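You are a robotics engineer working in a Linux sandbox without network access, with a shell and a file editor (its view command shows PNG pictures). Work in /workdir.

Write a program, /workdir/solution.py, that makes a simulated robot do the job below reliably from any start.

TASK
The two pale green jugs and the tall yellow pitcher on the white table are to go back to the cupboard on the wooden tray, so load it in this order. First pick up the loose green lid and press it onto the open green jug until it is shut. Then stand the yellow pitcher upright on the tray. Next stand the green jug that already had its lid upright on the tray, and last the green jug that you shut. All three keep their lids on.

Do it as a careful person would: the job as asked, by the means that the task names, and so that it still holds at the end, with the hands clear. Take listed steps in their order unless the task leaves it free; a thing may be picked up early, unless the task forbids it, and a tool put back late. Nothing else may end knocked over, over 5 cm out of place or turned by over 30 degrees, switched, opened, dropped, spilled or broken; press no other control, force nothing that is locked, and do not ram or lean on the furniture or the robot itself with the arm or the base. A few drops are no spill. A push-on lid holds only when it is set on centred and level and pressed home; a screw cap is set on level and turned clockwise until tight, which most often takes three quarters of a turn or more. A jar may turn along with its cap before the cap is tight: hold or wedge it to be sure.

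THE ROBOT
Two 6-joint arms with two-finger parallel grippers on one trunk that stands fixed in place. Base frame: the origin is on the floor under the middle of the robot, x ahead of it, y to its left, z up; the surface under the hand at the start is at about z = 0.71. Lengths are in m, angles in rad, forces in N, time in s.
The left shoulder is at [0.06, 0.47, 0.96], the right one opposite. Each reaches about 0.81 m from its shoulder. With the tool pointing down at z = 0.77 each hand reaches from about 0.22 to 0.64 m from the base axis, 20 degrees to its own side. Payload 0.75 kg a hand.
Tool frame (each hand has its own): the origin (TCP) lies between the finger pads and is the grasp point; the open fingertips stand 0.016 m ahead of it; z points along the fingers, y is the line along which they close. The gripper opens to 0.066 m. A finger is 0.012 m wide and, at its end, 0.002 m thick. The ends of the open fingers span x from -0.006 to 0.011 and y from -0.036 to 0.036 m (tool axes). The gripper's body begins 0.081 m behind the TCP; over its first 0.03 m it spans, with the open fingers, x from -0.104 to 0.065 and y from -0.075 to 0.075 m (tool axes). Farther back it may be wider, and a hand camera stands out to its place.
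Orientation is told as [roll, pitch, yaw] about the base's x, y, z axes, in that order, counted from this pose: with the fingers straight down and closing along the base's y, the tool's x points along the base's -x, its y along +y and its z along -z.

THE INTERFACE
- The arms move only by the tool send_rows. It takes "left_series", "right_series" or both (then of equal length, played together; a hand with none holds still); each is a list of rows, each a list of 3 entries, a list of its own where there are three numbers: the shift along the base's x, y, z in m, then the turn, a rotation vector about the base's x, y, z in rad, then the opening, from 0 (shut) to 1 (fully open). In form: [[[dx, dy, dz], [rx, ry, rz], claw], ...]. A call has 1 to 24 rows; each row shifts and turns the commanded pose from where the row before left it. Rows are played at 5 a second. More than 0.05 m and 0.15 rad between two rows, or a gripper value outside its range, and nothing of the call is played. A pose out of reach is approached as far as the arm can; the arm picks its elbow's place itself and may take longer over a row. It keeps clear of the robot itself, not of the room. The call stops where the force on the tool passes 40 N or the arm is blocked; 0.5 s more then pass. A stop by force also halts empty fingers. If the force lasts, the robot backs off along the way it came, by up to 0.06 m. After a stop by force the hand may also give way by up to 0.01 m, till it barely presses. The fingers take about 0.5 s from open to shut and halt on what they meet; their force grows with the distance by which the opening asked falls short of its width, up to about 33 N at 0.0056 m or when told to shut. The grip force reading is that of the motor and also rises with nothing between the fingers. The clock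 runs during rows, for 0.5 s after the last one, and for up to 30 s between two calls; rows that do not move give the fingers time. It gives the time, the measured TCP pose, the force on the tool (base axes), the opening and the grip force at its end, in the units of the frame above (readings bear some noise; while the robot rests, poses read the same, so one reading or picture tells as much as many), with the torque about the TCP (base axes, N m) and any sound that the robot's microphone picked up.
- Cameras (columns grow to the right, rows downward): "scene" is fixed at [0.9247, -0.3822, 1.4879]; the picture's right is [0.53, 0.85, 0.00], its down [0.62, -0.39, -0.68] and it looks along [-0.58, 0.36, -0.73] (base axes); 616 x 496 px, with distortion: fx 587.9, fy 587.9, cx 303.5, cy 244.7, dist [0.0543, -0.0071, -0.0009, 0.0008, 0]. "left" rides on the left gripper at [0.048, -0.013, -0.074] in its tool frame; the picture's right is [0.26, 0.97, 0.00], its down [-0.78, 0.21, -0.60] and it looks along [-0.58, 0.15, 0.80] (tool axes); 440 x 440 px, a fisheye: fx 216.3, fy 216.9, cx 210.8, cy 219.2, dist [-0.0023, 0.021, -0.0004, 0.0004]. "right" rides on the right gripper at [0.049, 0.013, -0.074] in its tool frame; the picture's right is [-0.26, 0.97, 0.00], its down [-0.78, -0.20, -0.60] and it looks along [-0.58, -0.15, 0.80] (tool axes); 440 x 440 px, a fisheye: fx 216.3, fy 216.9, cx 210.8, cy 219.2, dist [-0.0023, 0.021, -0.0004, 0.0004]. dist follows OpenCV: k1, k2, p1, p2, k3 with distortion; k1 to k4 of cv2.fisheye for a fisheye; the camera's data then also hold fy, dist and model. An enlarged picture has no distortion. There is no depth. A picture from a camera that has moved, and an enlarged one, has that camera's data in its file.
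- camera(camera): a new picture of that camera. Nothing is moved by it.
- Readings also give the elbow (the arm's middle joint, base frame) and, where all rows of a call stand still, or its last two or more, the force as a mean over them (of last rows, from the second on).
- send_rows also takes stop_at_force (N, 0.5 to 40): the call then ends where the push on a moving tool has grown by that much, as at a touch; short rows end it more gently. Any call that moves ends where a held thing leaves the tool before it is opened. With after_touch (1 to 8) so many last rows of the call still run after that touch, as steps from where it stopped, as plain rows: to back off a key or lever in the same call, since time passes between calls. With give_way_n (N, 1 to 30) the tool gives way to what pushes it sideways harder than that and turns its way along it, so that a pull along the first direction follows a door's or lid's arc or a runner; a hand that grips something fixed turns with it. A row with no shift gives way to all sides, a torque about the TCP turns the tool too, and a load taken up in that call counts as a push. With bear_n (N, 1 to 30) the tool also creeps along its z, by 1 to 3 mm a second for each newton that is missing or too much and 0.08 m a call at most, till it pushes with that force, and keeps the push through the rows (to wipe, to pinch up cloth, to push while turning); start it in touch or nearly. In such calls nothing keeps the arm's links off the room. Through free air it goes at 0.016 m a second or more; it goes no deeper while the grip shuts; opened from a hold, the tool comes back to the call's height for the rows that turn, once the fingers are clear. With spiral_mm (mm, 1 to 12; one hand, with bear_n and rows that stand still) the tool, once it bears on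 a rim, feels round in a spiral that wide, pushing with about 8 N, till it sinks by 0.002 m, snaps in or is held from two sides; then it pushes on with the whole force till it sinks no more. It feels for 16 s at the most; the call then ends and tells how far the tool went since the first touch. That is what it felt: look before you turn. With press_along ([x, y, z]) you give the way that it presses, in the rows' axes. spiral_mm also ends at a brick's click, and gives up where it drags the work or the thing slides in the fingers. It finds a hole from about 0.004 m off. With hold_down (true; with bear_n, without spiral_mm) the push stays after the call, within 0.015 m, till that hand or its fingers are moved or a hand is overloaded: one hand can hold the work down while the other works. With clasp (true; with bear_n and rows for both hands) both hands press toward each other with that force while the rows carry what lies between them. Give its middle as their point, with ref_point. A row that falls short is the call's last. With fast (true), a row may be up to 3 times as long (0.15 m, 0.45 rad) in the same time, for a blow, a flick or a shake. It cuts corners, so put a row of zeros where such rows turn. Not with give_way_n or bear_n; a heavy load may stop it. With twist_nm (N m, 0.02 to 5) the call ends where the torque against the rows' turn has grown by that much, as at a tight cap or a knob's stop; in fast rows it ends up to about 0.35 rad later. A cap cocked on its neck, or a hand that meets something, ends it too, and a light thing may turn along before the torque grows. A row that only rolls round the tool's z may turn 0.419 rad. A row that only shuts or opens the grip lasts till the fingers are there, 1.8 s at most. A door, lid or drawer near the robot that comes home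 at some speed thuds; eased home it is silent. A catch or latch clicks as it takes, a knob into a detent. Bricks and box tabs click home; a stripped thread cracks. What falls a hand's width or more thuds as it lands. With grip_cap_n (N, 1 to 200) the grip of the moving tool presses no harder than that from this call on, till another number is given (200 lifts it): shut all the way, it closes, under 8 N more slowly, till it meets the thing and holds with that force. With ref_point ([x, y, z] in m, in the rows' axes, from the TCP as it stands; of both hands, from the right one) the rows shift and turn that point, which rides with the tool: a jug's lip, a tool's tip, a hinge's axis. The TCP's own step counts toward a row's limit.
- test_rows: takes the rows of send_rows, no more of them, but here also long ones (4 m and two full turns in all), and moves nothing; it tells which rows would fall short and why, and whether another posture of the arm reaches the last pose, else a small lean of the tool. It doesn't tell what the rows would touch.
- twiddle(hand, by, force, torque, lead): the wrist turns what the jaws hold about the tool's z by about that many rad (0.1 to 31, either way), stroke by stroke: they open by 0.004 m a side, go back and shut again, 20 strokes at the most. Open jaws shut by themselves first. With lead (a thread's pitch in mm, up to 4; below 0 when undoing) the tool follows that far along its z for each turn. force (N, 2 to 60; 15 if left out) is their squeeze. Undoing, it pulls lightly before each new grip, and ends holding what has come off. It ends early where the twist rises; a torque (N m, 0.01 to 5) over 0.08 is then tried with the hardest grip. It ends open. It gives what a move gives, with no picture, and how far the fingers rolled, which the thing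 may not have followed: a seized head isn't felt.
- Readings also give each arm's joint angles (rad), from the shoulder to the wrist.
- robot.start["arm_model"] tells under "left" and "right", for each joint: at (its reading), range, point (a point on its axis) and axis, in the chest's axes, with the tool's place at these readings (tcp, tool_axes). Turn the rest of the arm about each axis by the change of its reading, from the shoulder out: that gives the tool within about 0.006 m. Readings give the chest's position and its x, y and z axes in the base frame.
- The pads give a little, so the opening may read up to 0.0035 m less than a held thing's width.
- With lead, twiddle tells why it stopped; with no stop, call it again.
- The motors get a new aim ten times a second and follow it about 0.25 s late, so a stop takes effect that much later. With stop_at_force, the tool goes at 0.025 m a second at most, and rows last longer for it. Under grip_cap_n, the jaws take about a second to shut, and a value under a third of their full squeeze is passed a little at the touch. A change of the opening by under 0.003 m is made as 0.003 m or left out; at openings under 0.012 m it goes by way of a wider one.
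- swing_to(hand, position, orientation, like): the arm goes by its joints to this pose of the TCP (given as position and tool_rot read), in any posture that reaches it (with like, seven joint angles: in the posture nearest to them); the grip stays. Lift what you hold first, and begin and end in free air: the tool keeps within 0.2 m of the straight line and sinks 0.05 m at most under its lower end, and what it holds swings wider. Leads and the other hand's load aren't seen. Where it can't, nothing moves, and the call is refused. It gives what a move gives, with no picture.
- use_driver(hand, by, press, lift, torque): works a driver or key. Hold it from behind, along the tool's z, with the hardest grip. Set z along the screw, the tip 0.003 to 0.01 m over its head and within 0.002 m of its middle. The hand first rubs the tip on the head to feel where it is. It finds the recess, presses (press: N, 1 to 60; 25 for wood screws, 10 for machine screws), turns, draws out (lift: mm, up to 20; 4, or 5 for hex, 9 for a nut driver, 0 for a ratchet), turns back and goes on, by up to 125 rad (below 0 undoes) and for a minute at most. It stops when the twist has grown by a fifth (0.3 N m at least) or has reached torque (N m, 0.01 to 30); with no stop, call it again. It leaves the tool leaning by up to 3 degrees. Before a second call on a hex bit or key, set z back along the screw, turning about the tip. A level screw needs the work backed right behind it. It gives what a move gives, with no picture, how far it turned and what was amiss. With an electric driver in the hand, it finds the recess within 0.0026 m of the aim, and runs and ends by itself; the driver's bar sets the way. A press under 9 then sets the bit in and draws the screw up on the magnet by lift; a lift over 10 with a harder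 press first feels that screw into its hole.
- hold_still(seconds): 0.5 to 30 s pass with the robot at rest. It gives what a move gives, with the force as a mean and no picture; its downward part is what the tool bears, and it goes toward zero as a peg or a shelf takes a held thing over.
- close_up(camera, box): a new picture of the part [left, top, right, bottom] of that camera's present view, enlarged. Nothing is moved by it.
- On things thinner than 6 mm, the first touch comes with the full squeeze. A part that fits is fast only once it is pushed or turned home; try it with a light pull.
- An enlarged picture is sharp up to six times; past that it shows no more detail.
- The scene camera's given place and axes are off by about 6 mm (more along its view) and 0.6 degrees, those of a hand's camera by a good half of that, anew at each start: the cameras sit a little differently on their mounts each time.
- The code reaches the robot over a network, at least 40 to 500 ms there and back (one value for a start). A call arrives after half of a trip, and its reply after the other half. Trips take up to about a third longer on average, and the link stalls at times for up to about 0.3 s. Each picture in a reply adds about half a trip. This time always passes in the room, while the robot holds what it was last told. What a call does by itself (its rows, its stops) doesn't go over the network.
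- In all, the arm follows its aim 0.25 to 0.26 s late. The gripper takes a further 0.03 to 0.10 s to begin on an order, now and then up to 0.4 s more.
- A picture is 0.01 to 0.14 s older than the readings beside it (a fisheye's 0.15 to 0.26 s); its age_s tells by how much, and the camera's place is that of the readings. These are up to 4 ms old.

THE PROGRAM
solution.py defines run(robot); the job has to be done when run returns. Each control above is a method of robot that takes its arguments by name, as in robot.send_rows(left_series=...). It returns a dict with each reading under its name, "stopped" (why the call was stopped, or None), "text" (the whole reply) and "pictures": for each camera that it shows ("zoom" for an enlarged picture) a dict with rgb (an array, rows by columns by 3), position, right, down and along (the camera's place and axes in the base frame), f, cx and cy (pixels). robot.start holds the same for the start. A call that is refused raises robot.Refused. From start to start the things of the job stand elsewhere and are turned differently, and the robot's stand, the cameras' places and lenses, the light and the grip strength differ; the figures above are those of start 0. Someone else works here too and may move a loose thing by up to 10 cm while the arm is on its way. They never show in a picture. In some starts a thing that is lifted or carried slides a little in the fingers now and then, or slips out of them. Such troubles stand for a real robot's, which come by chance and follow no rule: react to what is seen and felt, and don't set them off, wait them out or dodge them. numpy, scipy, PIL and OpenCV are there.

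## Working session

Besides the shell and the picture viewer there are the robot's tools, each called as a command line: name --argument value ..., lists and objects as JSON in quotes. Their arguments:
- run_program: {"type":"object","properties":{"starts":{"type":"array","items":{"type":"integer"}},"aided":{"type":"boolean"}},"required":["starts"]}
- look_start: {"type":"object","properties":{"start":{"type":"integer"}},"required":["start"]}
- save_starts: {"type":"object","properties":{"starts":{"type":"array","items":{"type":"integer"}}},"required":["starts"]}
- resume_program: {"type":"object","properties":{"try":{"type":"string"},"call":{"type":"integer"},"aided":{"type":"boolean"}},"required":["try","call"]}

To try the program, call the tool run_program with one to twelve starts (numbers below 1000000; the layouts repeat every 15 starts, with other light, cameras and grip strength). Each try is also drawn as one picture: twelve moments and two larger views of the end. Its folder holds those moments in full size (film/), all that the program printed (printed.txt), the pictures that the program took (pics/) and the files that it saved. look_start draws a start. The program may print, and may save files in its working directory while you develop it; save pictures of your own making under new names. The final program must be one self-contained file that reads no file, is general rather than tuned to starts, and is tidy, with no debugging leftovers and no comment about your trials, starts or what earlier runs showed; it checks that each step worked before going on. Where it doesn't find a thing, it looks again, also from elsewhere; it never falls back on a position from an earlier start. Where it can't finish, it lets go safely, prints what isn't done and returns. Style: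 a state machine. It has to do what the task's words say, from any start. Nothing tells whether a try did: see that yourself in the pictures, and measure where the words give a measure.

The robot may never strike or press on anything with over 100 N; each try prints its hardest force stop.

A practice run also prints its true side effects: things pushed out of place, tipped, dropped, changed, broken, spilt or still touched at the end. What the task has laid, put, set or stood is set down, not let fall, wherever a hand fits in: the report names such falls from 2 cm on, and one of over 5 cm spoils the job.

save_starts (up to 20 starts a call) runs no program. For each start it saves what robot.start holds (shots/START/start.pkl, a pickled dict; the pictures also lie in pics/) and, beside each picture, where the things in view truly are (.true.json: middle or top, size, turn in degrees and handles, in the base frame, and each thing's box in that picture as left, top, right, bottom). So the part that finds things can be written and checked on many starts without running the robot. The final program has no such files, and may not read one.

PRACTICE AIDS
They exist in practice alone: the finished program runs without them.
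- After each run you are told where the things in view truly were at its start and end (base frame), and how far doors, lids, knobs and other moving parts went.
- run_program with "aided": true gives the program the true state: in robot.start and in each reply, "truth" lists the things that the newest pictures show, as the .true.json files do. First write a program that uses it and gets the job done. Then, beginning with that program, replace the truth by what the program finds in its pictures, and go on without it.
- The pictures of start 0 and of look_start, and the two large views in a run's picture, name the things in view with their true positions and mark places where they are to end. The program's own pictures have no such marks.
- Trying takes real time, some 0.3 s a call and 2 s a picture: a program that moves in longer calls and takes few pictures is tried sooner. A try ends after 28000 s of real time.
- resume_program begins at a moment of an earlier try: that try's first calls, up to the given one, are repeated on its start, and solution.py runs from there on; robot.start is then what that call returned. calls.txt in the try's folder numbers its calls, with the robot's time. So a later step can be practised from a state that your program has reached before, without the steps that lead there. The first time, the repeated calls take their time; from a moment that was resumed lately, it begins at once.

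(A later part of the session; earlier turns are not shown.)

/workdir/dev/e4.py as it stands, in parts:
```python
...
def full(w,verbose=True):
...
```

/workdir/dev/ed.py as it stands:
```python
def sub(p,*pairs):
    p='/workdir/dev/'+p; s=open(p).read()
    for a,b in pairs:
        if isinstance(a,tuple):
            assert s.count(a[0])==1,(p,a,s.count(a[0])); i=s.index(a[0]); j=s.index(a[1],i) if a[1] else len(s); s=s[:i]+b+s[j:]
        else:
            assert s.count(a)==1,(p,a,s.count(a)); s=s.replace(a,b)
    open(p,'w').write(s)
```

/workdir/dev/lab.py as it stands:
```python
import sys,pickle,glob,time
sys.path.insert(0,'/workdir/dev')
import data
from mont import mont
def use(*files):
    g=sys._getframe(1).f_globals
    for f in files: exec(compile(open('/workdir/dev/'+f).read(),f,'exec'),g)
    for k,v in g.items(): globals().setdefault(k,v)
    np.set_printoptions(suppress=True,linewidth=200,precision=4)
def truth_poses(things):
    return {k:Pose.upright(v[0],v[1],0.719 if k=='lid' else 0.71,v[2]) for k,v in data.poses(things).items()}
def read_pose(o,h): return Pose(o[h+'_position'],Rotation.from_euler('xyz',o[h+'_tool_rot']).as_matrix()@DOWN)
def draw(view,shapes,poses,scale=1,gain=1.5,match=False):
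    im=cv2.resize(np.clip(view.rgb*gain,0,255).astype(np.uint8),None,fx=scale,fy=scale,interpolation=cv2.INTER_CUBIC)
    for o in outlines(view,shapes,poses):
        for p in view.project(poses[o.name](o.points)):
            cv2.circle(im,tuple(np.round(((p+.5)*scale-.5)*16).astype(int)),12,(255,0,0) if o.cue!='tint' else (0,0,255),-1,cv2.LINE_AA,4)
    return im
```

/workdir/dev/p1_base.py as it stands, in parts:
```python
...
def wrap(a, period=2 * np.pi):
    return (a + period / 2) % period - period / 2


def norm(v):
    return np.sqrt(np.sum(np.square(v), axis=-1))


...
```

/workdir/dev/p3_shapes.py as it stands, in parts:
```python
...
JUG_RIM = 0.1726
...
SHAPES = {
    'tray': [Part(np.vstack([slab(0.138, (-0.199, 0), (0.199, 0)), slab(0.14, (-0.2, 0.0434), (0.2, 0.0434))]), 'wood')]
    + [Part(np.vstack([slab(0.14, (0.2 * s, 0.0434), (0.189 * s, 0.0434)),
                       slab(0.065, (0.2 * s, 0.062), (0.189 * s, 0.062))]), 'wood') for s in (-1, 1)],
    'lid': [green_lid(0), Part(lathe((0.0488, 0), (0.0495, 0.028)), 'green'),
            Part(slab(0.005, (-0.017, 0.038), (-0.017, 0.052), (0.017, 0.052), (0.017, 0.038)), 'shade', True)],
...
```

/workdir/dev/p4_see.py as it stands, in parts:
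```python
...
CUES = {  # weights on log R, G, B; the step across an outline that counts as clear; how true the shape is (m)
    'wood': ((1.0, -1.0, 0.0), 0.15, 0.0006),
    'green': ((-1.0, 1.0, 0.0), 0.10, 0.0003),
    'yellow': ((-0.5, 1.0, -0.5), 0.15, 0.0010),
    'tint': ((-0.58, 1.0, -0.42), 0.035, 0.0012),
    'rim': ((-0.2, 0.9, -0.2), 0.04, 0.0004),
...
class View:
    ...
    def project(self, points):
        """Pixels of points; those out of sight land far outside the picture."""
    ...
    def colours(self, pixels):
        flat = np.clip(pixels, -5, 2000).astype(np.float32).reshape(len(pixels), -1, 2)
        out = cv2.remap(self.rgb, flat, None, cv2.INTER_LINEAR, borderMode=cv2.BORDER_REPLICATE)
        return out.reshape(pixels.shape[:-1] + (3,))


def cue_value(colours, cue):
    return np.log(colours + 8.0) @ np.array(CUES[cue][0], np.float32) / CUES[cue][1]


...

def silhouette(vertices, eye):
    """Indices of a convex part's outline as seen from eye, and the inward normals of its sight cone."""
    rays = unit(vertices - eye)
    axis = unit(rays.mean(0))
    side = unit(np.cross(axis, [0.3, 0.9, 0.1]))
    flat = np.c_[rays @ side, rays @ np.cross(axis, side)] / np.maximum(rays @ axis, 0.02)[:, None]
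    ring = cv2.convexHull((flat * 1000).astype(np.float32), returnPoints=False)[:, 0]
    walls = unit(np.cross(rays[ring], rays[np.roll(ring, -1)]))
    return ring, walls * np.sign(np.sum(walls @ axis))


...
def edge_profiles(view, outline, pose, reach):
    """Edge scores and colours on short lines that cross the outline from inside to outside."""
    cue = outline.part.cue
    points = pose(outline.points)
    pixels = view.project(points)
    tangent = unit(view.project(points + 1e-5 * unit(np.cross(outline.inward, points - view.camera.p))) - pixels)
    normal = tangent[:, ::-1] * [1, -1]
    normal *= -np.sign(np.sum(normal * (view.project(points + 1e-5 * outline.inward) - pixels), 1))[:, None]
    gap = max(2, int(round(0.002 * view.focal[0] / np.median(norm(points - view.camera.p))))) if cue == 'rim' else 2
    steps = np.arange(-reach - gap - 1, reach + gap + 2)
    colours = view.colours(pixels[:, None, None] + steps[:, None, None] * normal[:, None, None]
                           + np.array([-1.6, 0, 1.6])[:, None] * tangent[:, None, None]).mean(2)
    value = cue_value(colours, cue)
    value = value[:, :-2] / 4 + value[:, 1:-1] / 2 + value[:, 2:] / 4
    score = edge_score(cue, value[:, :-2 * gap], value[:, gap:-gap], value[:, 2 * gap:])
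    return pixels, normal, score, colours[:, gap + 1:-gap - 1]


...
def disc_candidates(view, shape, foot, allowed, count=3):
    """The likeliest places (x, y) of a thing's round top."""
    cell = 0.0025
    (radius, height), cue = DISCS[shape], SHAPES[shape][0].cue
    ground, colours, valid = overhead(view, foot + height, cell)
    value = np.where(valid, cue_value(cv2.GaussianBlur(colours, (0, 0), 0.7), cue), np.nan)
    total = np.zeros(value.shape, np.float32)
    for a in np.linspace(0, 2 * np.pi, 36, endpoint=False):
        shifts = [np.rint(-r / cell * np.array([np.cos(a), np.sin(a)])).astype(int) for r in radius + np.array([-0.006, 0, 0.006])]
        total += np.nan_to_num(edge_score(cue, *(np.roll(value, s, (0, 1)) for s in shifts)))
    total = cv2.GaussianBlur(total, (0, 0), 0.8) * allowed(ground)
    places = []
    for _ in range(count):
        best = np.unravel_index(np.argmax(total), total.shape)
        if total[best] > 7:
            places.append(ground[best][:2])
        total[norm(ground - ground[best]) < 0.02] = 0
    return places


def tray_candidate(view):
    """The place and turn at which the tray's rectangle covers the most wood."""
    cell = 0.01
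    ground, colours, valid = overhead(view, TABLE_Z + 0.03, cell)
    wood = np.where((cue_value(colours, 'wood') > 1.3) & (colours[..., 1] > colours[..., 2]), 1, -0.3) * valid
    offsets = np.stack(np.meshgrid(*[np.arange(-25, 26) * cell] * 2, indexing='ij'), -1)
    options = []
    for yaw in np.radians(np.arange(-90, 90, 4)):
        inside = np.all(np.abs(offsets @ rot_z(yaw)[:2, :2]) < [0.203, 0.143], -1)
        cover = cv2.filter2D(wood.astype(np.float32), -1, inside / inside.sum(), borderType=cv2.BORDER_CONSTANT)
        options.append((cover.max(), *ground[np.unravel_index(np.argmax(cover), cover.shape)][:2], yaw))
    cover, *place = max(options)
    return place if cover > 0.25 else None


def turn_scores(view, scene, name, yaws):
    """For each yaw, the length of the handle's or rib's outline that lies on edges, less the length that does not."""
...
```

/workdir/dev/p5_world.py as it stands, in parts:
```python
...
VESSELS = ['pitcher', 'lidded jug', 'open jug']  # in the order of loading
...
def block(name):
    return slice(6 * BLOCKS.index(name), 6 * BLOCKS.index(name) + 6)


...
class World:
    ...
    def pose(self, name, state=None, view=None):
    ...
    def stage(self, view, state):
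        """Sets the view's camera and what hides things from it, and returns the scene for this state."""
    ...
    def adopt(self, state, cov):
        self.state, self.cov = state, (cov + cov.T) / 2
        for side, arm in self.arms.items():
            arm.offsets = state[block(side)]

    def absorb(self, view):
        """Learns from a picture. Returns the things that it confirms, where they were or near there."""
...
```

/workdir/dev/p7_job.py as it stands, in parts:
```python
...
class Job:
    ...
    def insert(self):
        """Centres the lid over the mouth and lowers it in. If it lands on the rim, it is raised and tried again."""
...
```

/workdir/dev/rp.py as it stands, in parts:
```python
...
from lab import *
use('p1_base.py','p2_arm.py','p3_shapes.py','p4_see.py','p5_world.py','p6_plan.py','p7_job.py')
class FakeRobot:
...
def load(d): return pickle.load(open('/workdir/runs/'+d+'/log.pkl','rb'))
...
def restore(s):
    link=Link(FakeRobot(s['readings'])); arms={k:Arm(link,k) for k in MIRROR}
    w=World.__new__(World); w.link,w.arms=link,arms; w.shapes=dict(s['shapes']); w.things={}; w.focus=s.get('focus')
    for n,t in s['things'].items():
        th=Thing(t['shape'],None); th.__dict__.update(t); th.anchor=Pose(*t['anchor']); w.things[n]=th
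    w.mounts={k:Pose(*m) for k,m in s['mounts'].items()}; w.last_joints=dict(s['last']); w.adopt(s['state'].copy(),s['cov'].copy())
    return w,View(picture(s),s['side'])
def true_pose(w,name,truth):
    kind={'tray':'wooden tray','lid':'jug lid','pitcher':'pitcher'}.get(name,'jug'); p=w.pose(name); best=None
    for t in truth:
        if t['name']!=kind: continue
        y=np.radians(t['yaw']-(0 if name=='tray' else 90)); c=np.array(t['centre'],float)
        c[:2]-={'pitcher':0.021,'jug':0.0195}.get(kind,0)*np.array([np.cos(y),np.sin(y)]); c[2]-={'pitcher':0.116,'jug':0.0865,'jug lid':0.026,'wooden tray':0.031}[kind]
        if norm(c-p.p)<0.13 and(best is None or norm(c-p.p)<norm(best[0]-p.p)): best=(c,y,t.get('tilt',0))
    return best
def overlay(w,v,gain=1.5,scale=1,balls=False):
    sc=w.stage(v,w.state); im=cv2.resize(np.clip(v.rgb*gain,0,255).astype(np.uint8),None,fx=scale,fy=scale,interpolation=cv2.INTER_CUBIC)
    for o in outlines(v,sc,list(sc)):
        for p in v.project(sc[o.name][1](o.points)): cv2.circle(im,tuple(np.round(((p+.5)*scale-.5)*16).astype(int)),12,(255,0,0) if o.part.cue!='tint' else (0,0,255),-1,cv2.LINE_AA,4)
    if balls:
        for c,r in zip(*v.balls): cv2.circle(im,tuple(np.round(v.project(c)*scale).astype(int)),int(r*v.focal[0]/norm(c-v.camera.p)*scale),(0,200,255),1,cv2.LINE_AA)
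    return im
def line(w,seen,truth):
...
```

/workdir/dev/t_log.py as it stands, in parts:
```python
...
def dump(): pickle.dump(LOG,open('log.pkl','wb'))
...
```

View /workdir/tmp/m.png

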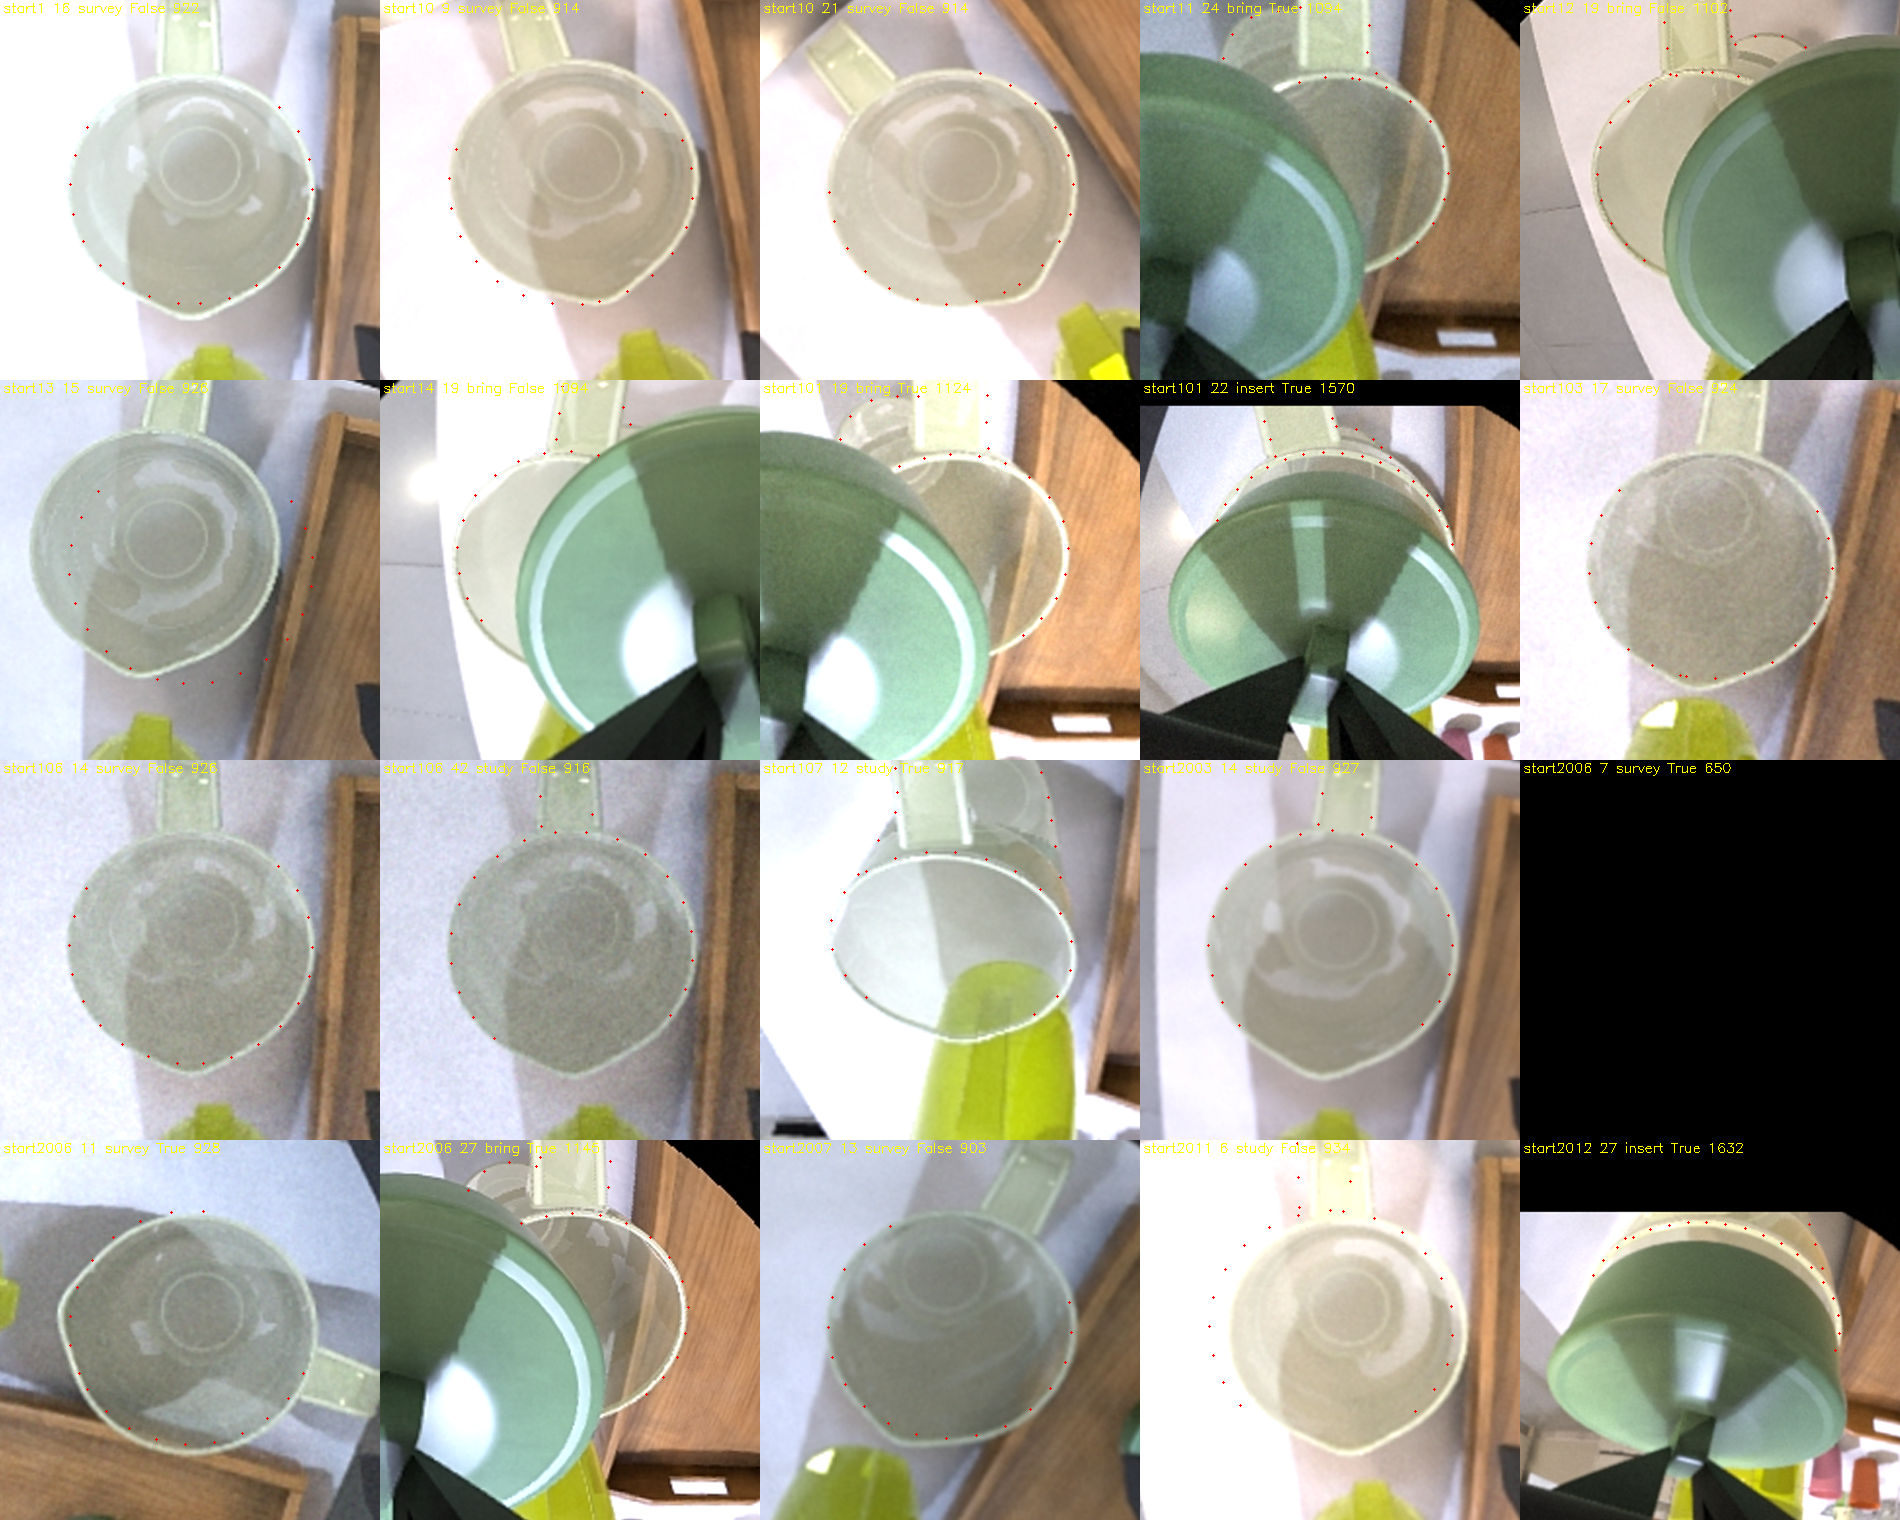

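```bash
cd /workdir; export OMP_NUM_THREADS=1; cat > tmp/a.py <<'E'
import sys; sys.path.insert(0,'/workdir/dev')
from rp import *
O=pickle.load(open('/workdir/tmp/oj.pkl','rb'))
np.set_printoptions(linewidth=220,precision=2,suppress=True)
for d,k in (('018_start106',14),('018_start106',42),('019_start2003',14),('019_start2007',13),('016_start1',16),('018_start103',17)):
    S,T=load(d); w,v=restore(S[k+1]); _,v=restore(S[k]); w.link.readings.update(S[k]['readings']); sc=w.stage(v,w.state)
    p=sc['open jug'][1]; y=true_pose(w,'open jug',S[k]['truth'])[1]
    a=y+np.radians(np.r_[np.arange(25,130,3),np.arange(-130,-25,3)]); r=0.0522+np.arange(-6,7)*0.001
    P=p.p+np.stack([np.outer(np.cos(a),r),np.outer(np.sin(a),r),np.full((len(a),len(r)),JUG_RIM)],-1)
    C=v.colours(v.project(P)); print(d,k)
    for nm,sel in (('A',slice(0,35)),('B',slice(35,None))):
        L=np.log(C[sel]+8)
        print(' ',nm,'G   ',C[sel][...,1].mean(0).round())
        for cue in('tint','rim'):
            val=cue_value(C[sel],cue); val=val-val[:,-2:].mean(1,keepdims=True); print(' ',nm,cue,val.mean(0),'sd',val[:,-3].std().round(2))
E
python3 tmp/a.py
```

```text
018_start106 14
  A G    [119. 120. 120. 121. 121. 124. 130. 139. 147. 150. 150. 150. 150.]
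  A tint [ 1.6   1.52  1.49  1.56  1.69  1.74  1.54  1.05  0.52  0.18  0.03 -0.01  0.01] sd 0.13
  A rim [-2.03 -2.02 -2.   -1.94 -1.84 -1.58 -1.1  -0.46 -0.    0.08  0.03 -0.01  0.01] sd 0.15
  B G    [105. 106. 108. 110. 114. 122. 125. 115. 102.  93.  91.  89.  88.]
  B tint [ 1.66  1.62  1.52  1.58  1.72  1.84  1.77  1.44  0.87  0.33  0.04  0.   -0.  ] sd 0.25
  B rim [ 2.72  2.83  2.97  3.21  3.73  4.62  4.8   3.71  1.97  0.73  0.26  0.1  -0.1 ] sd 0.61
018_start106 42
  A G    [110. 110. 111. 112. 113. 115. 119. 128. 136. 138. 139. 139. 139.]
  A tint [ 1.49  1.46  1.45  1.49  1.64  1.73  1.54  1.05  0.54  0.19  0.05 -0.    0.  ] sd 0.16
  A rim [-2.16 -2.09 -2.01 -1.93 -1.81 -1.56 -1.18 -0.55 -0.06  0.03  0.01 -0.01  0.01] sd 0.15
  B G    [ 96.  97.  98. 100. 102. 108. 115. 113. 101.  90.  84.  82.  81.]
  B tint [ 1.76  1.75  1.73  1.72  1.8   1.91  1.93  1.74  1.32  0.74  0.25  0.04 -0.04] sd 0.26
  B rim [ 2.63  2.74  2.89  3.05  3.32  4.03  4.78  4.49  3.1   1.42  0.42  0.11 -0.11] sd 0.54
019_start2003 14
  A G    [118. 119. 119. 119. 121. 124. 130. 137. 143. 147. 148. 148. 148.]
  A tint [ 1.61  1.57  1.54  1.57  1.66  1.73  1.63  1.28  0.79  0.38  0.13  0.02 -0.02] sd 0.05
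  A rim [-2.04 -2.   -1.96 -1.91 -1.76 -1.4  -0.92 -0.44 -0.09  0.05  0.05  0.01 -0.01] sd 0.09
  B G    [ 98.  98.  99. 100. 103. 110. 119. 118. 107.  92.  83.  79.  77.]
  B tint [ 1.69  1.67  1.67  1.71  1.8   1.92  1.97  1.85  1.48  0.91  0.36  0.04 -0.04] sd 0.14
  B rim [ 3.59  3.62  3.66  3.78  4.19  5.08  5.93  5.8   4.43  2.42  0.87  0.12 -0.12] sd 0.56
019_start2007 13
  A G    [ 97.  98. 100. 102. 105. 111. 116. 122. 125. 126. 127. 127. 128.]
  A tint [ 1.54  1.54  1.59  1.7   1.81  1.77  1.47  0.96  0.5   0.21  0.06  0.01 -0.01] sd 0.08
  A rim [-2.57 -2.4  -2.21 -1.95 -1.53 -0.97 -0.49 -0.19 -0.09 -0.08 -0.07 -0.03  0.03] sd 0.25
  B G    [76. 77. 78. 80. 83. 91. 99. 99. 90. 76. 66. 61. 60.]
  B tint [ 1.04  1.    1.03  1.12  1.27  1.4   1.42  1.32  1.07  0.7   0.32  0.06 -0.06] sd 0.17
  B rim [ 2.86  3.01  3.16  3.37  3.9   4.97  5.94  5.99  4.78  2.78  1.01  0.12 -0.12] sd 0.61
016_start1 16
  A G    [141. 142. 143. 145. 148. 153. 161. 170. 176. 178. 178. 178. 178.]
  A tint [ 1.65  1.61  1.63  1.74  1.85  1.79  1.41  0.87  0.42  0.16  0.05  0.01 -0.01] sd 0.06
  A rim [-2.15 -2.05 -1.95 -1.81 -1.49 -1.13 -0.69 -0.22  0.04  0.06  0.02  0.   -0.  ] sd 0.07
  B G    [117. 118. 120. 122. 125. 132. 143. 147. 137. 121. 110. 107. 105.]
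  B tint [ 1.64  1.59  1.54  1.55  1.69  1.88  1.92  1.7   1.28  0.79  0.32  0.05 -0.05] sd 0.25
  B rim [ 2.19  2.33  2.49  2.66  2.95  3.72  4.71  4.95  3.94  2.09  0.59  0.09 -0.09] sd 0.71
018_start103 17
  A G    [126. 127. 127. 128. 131. 136. 143. 151. 154. 155. 154. 154. 154.]
  A tint [ 1.47  1.47  1.5   1.62  1.77  1.76  1.42  0.89  0.43  0.14  0.03 -0.    0.  ] sd 0.15
  A rim [-1.75 -1.72 -1.67 -1.52 -1.23 -0.79 -0.31  0.08  0.15  0.08  0.03  0.01 -0.01] sd 0.14
  B G    [ 93.  94.  95.  97.  99. 107. 121. 127. 116.  95.  81.  77.  77.]
  B tint [ 1.57  1.51  1.45  1.38  1.43  1.62  1.73  1.65  1.35  0.86  0.37  0.05 -0.05] sd 0.3
  B rim [ 2.87  2.91  3.06  3.2   3.45  4.4   5.91  6.5   5.31  2.86  0.79  0.04 -0.04] sd 1.05
```

```bash
cd /workdir; export OMP_NUM_THREADS=1; cp -r dev tmp/dev_1420; cat > tmp/e.py <<'E'
import sys; sys.path.insert(0,'dev')
from ed import sub
sub('p4_see.py',
(('def cue_value(','def silhouette'),'''def logs(colours):
    return np.log(colours + 8.0)


def cue_value(log_colours, cue):
    return log_colours @ (np.array(CUES[cue][0], np.float32) / CUES[cue][1])


def edge_score(cue, inner, middle, outer):
    """How much three log colours across a line look like the outline of that cue (0 to 1)."""
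    if cue == 'rim':  # a bright line against a dark ground, the end of a faint tint against a light one
        rises = cue_value(middle - inner, cue), cue_value(middle - outer, cue)
        tinge = cue_value(middle - outer, 'tint') * (cue_value(inner, 'green') < 2)
        step = np.maximum(0.7 * np.minimum(*rises) + 0.3 * np.maximum(*rises), 1.6 * tinge)
    else:
        step = cue_value(inner - outer, cue)
    return 1 - 1 / (1 + (step if cue == 'shade' else np.maximum(step, 0)) ** 2)


'''),
('''    value = cue_value(colours, cue)
''','''    value = logs(colours)
'''),
('np.where(valid, cue_value(cv2.GaussianBlur(colours, (0, 0), 0.7), cue), np.nan)','np.where(valid[..., None], logs(cv2.GaussianBlur(colours, (0, 0), 0.7)), np.nan)'),
('total = np.zeros(value.shape, np.float32)','total = np.zeros(valid.shape, np.float32)'),
("cue_value(colours, 'wood')","cue_value(logs(colours), 'wood')"))
E
python3 tmp/e.py
cat > dev/oj2.py <<'E'
import sys; sys.path.insert(0,'/workdir/dev')
from rp import *
import collections,time
O=pickle.load(open('/workdir/tmp/oj.pkl','rb')); c=collections.Counter(); err=collections.defaultdict(list); last=None; t0=time.time()
for i,(d,k,side,step,seen,tk,pm) in enumerate(O):
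    if not side and i%4: continue
    if d!=last: S,T=load(d); last=d
    s=S[k]; w,v=restore(s); sn=w.absorb(v); ok='open jug' in sn
    c[(bool(side),step,seen,ok)]+=1
    if not tk and side: c[('turn',w.things['open jug'].turn_known)]+=1
    t=true_pose(w,'open jug',s['truth'])
    if ok and t is not None:
        e=w.pose('open jug').p-t[0]; ye=np.degrees(wrap(w.pose('open jug').yaw-t[1]))
        if w.things['open jug'].turn_known and abs(ye)>8: print('yaw',d,k,ye)
        tl=true_pose(w,'lid',s['truth']) if 'lid' in w.things else None
        if step in('bring','insert') and tl is not None: err[(bool(side),step)].append(norm((e-(w.pose('lid').p-tl[0]))[:2])*1000)
    if not ok and side: print('miss',d,k,step,line(w,sn,s['truth']))
for k in sorted(c,key=str): print(k,c[k])
for k in err: print(k,np.percentile(err[k],[50,90,100]))
print(time.time()-t0)
E
timeout 550 python3 dev/oj2.py
```

```text
('turn', False) 31
('turn', True) 33
(False, 'bring', True, True) 12
(False, 'survey', True, True) 41
(True, 'bring', False, True) 16
(True, 'bring', True, True) 11
(True, 'insert', True, True) 6
(True, 'study', False, True) 18
(True, 'study', True, True) 11
(True, 'survey', False, True) 51
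(True, 'survey', True, True) 14
(True, 'bring') [1.0186 1.8384 2.2565]
(True, 'insert') [0.7897 1.0422 1.2428]
(False, 'bring') [1.993  3.1577 4.6014]
148.79999923706055
```

```bash
cd /workdir; export OMP_NUM_THREADS=1; grep -n "tinge" dev/p4_see.py; cat > tmp/a.py <<'E'
import sys; sys.path.insert(0,'/workdir/dev')
from rp import *
O=pickle.load(open('/workdir/tmp/oj.pkl','rb')); last=None; n=0
for i,(d,k,side,step,seen,tk,pm) in enumerate(O):
    if not side or tk or i%2: continue
    if d!=last: S,T=load(d); last=d
    s=S[k]; w,v=restore(s); w.things['open jug'].turn_votes=0; sn=w.absorb(v); th=w.things['open jug']
    t=true_pose(w,'open jug',s['truth']); yaws=np.linspace(0,2*np.pi,90,endpoint=False); V=th.turn_votes
    if np.isscalar(V): print(d,k,'none'); continue
    near=np.abs(wrap(yaws-t[1]))<0.15; far=np.abs(wrap(yaws-t[1]))>0.5
    print(d,k,side,'pm %d'%pm,th.turn_known,'true %.3f rival %.3f at %.0f  med %.3f'%(V[near].max(),V[far].max(),np.degrees(wrap(yaws[far][np.argmax(V[far])]-t[1])),np.median(V)))
E
timeout 500 python3 tmp/a.py
```

```text
82:        tinge = cue_value(middle - outer, 'tint') * (cue_value(inner, 'green') < 2)
83:        step = np.maximum(0.7 * np.minimum(*rises) + 0.3 * np.maximum(*rises), 1.6 * tinge)
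016_start1 10 right pm 904 False true 0.014 rival 0.000 at -100  med -0.008
016_start1 12 right pm 906 False true 0.015 rival 0.000 at -116  med -0.008
016_start1 14 right pm 909 False true 0.023 rival 0.000 at -180  med -0.013
016_start1 16 right pm 922 False true 0.017 rival 0.000 at -116  med -0.006
016_start1 18 right pm 917 False true 0.012 rival 0.000 at -100  med -0.006
016_start1 20 right pm 911 False true 0.011 rival 0.000 at -124  med -0.006
016_start1 22 right pm 904 False true 0.022 rival 0.000 at -100  med -0.010
016_start1 24 right pm 912 False true 0.020 rival 0.000 at -152  med -0.010
016_start11 10 right pm 927 False true 0.008 rival 0.000 at -135  med -0.006
016_start11 12 left pm 907 False true 0.023 rival 0.000 at 149  med -0.009
016_start11 14 right pm 932 False true 0.003 rival 0.000 at -131  med -0.010
016_start6 8 right pm 928 False true 0.009 rival 0.000 at -172  med -0.009
016_start6 10 right pm 907 False true 0.012 rival 0.000 at -120  med -0.006
016_start6 12 right pm 903 False true 0.011 rival 0.000 at -124  med -0.007
016_start6 14 right pm 896 True true 0.036 rival 0.000 at -164  med -0.012
018_start103 15 right pm 921 False true 0.010 rival 0.000 at -124  med -0.004
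018_start103 17 right pm 924 False true 0.014 rival 0.000 at -180  med -0.012
018_start103 19 right pm 1110 False true 0.017 rival 0.000 at -136  med -0.007
018_start103 21 right pm 929 False true 0.014 rival 0.000 at -180  med -0.012
018_start107 8 left pm 907 False true 0.018 rival 0.000 at -115  med -0.007
018_start107 10 right pm 924 False true 0.005 rival 0.000 at -131  med -0.006
019_start2003 7 right pm 928 False true 0.011 rival 0.000 at -120  med -0.004
019_start2003 9 right pm 920 False true 0.015 rival 0.000 at -108  med -0.006
019_start2003 11 right pm 920 False true 0.010 rival 0.000 at -120  med -0.006
019_start2003 13 right pm 915 False true 0.027 rival 0.000 at -180  med -0.012
019_start2006 7 right pm 650 False true 0.000 rival 0.000 at -131  med 0.000
019_start2007 7 right pm 921 False true 0.012 rival 0.000 at -124  med -0.006
019_start2007 9 right pm 919 False true 0.017 rival 0.000 at -108  med -0.006
019_start2007 11 right pm 910 False true 0.012 rival 0.000 at -120  med -0.006
019_start2007 13 right pm 903 False true 0.029 rival 0.000 at -180  med -0.011
019_start2007 15 right pm 906 False true 0.012 rival 0.000 at -120  med -0.006
019_start2007 17 right pm 913 False true 0.017 rival 0.000 at -108  med -0.006
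```

```bash
cd /workdir; export OMP_NUM_THREADS=1; cat > dev/ty.py <<'E'
# margins of right and wrong winners in the search for a handle's direction
import sys; sys.path.insert(0,'/workdir/dev')
from rp import *
part=int(sys.argv[1]); out=[]; yaws=np.linspace(0,2*np.pi,90,endpoint=False)
for d in sorted(glob.glob('/workdir/runs/01[689]_start*'))[part::2]:
    S,T=load(d.split('/')[-1])
    for k,s in enumerate(S[:-1]):
        if s['step'] not in('survey','study','reach','take','release') or (k%3 and not s['side']): continue
        w,v=restore(s); w.adopt(S[k+1]['state'].copy(),S[k+1]['cov'].copy()) if set(S[k+1]['things'])==set(s['things']) and all(np.allclose(S[k+1]['things'][n]['anchor'][0],s['things'][n]['anchor'][0]) and np.allclose(S[k+1]['things'][n]['anchor'][1],s['things'][n]['anchor'][1]) for n in s['things']) else None
        for n in VESSELS:
            if n not in w.things or w.things[n].carrier: continue
            if n not in s['seen']: continue
            t=true_pose(w,n,s['truth'])
            if t is None: continue
            sc=w.stage(v,w.state); sc[n]=SHAPES[w.things[n].shape],sc[n][1]
            V=turn_scores(v,sc,n,yaws); b=np.argmax(V); riv=V[np.abs(wrap(yaws-yaws[b]))>0.5].max()
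            out.append((d.split('/')[-1],k,n,w.things[n].shape,s['side'],s['step'],V[b]-max(riv,0),np.degrees(wrap(yaws[b]-t[1]))))
    pickle.dump(out,open('/workdir/tmp/ty%d.pkl'%part,'wb'))
E
(timeout 540 python3 dev/ty.py 0 &  timeout 540 python3 dev/ty.py 1; wait); cat > tmp/a.py <<'E'
import pickle,numpy as np
O=pickle.load(open('/workdir/tmp/ty0.pkl','rb'))+pickle.load(open('/workdir/tmp/ty1.pkl','rb'))
for sh in('open jug','shut jug','pitcher'):
  for hand in(False,True):
    o=[x for x in O if x[3]==sh and bool(x[4])==hand]
    g=[x[6] for x in o if abs(x[7])<15]; b=[x[6] for x in o if abs(x[7])>=15]
    print(sh,hand,len(g),np.round(np.percentile(g,[5,25,50,90]),3) if g else '',len(b),np.round(sorted(b)[-5:],3))
for x in sorted([x for x in O if abs(x[7])>=15],key=lambda x:-x[6])[:8]: print(x)
E
python3 tmp/a.py
```

```text
open jug False 32 [0.    0.002 0.004 0.019] 23 [0.001 0.001 0.002 0.002 0.003]
open jug True 22 [0.004 0.013 0.019 0.026] 5 [0.    0.    0.    0.008 0.016]
shut jug False 222 [0.    0.004 0.012 0.061] 78 [0.    0.    0.001 0.001 0.005]
shut jug True 355 [0.001 0.008 0.02  0.07 ] 106 [0.019 0.022 0.023 0.03  0.041]
pitcher False 226 [0.002 0.02  0.051 0.133] 2 [0. 0.]
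pitcher True 190 [0.005 0.024 0.108 0.182] 156 [0.014 0.018 0.018 0.021 0.069]
('019_start2002', 33, 'pitcher', 'pitcher', 'right', 'reach', np.float64(0.06884578675978578), np.float64(-19.00000000000004))
('019_start2009', 59, 'open jug', 'shut jug', 'left', 'reach', np.float64(0.04108384464005403), np.float64(-32.00000000000004))
('016_start9', 7, 'lidded jug', 'shut jug', 'right', 'survey', np.float64(0.029557568501018962), np.float64(-29.999999999999964))
('019_start2001', 51, 'lidded jug', 'shut jug', 'left', 'reach', np.float64(0.02279820810287763), np.float64(15.999999999999996))
('018_start105', 54, 'lidded jug', 'shut jug', 'left', 'reach', np.float64(0.022408392616633563), np.float64(-74.0))
('019_start2004', 9, 'pitcher', 'pitcher', 'right', 'survey', np.float64(0.020583309472656013), np.float64(120.00000000000007))
('019_start2001', 51, 'open jug', 'shut jug', 'left', 'reach', np.float64(0.01912008364771534), np.float64(55.99999999999998))
('016_start12', 39, 'pitcher', 'pitcher', 'right', 'take', np.float64(0.0176869521968247), np.float64(71.00000000000006))
```

```bash
cd /workdir; export OMP_NUM_THREADS=1; cat > tmp/a.py <<'E'
import sys; sys.path.insert(0,'/workdir/dev')
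from rp import *
np.set_printoptions(linewidth=220,precision=3,suppress=True)
S,T=load('019_start2001'); ims=[]
for k in (48,51):
    s=S[k]; w,v=restore(s); ims.append(overlay(w,v,1.5,2)); print(np.degrees(w.state[block('left')]),np.degrees(np.sqrt(np.diag(w.cov)[block('left')])),w.state[block('scene')],w.arms['left'].joints)
    sn=w.absorb(v); ims.append(overlay(w,v,1.5,2)); print(line(w,sn,s['truth'])); print(np.degrees(w.state[block('left')]),np.degrees(np.sqrt(np.diag(w.cov)[block('left')])),w.state[block('scene')])
cv2.imwrite('/workdir/tmp/m.png',np.vstack([np.hstack(ims[:2]),np.hstack(ims[2:])])[...,::-1])
E
python3 tmp/a.py
```

```text
[0. 0. 0. 0. 0. 0.] [2.018 2.018 2.018 2.018 2.018 2.018] [ 0.01  -0.006 -0.001  0.004  0.009  0.   ] [ 0.697 -0.005  1.647  0.004  1.504  0.001]
+P(8.0 -2.7 -1) +T(5.4 -1.8 -0) +J(6.6 -1.9 3) -O
[-0.337  2.223 -2.223 -2.219  2.445 -0.755] [0.384 0.594 0.854 0.376 0.656 0.631] [ 0.011 -0.004 -0.001  0.004  0.009  0.004]
[-0.366  2.217 -2.215 -2.226  2.432 -0.819] [0.42  0.616 0.865 0.418 0.679 0.649] [ 0.011 -0.003 -0.     0.004  0.008  0.004] [-0.326  0.53   2.53   1.692  1.383  0.064]
+P(-0.3 7.5 -0) +T(-3.6 6.6 1) +J(-7.4 4.4 1) +O(3.0 4.5 0)
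[-0.474 -0.55   0.359 -1.218  3.061  0.437] [0.181 0.286 0.311 0.223 0.266 0.366] [ 0.011  0.011 -0.     0.004  0.009  0.022]
```

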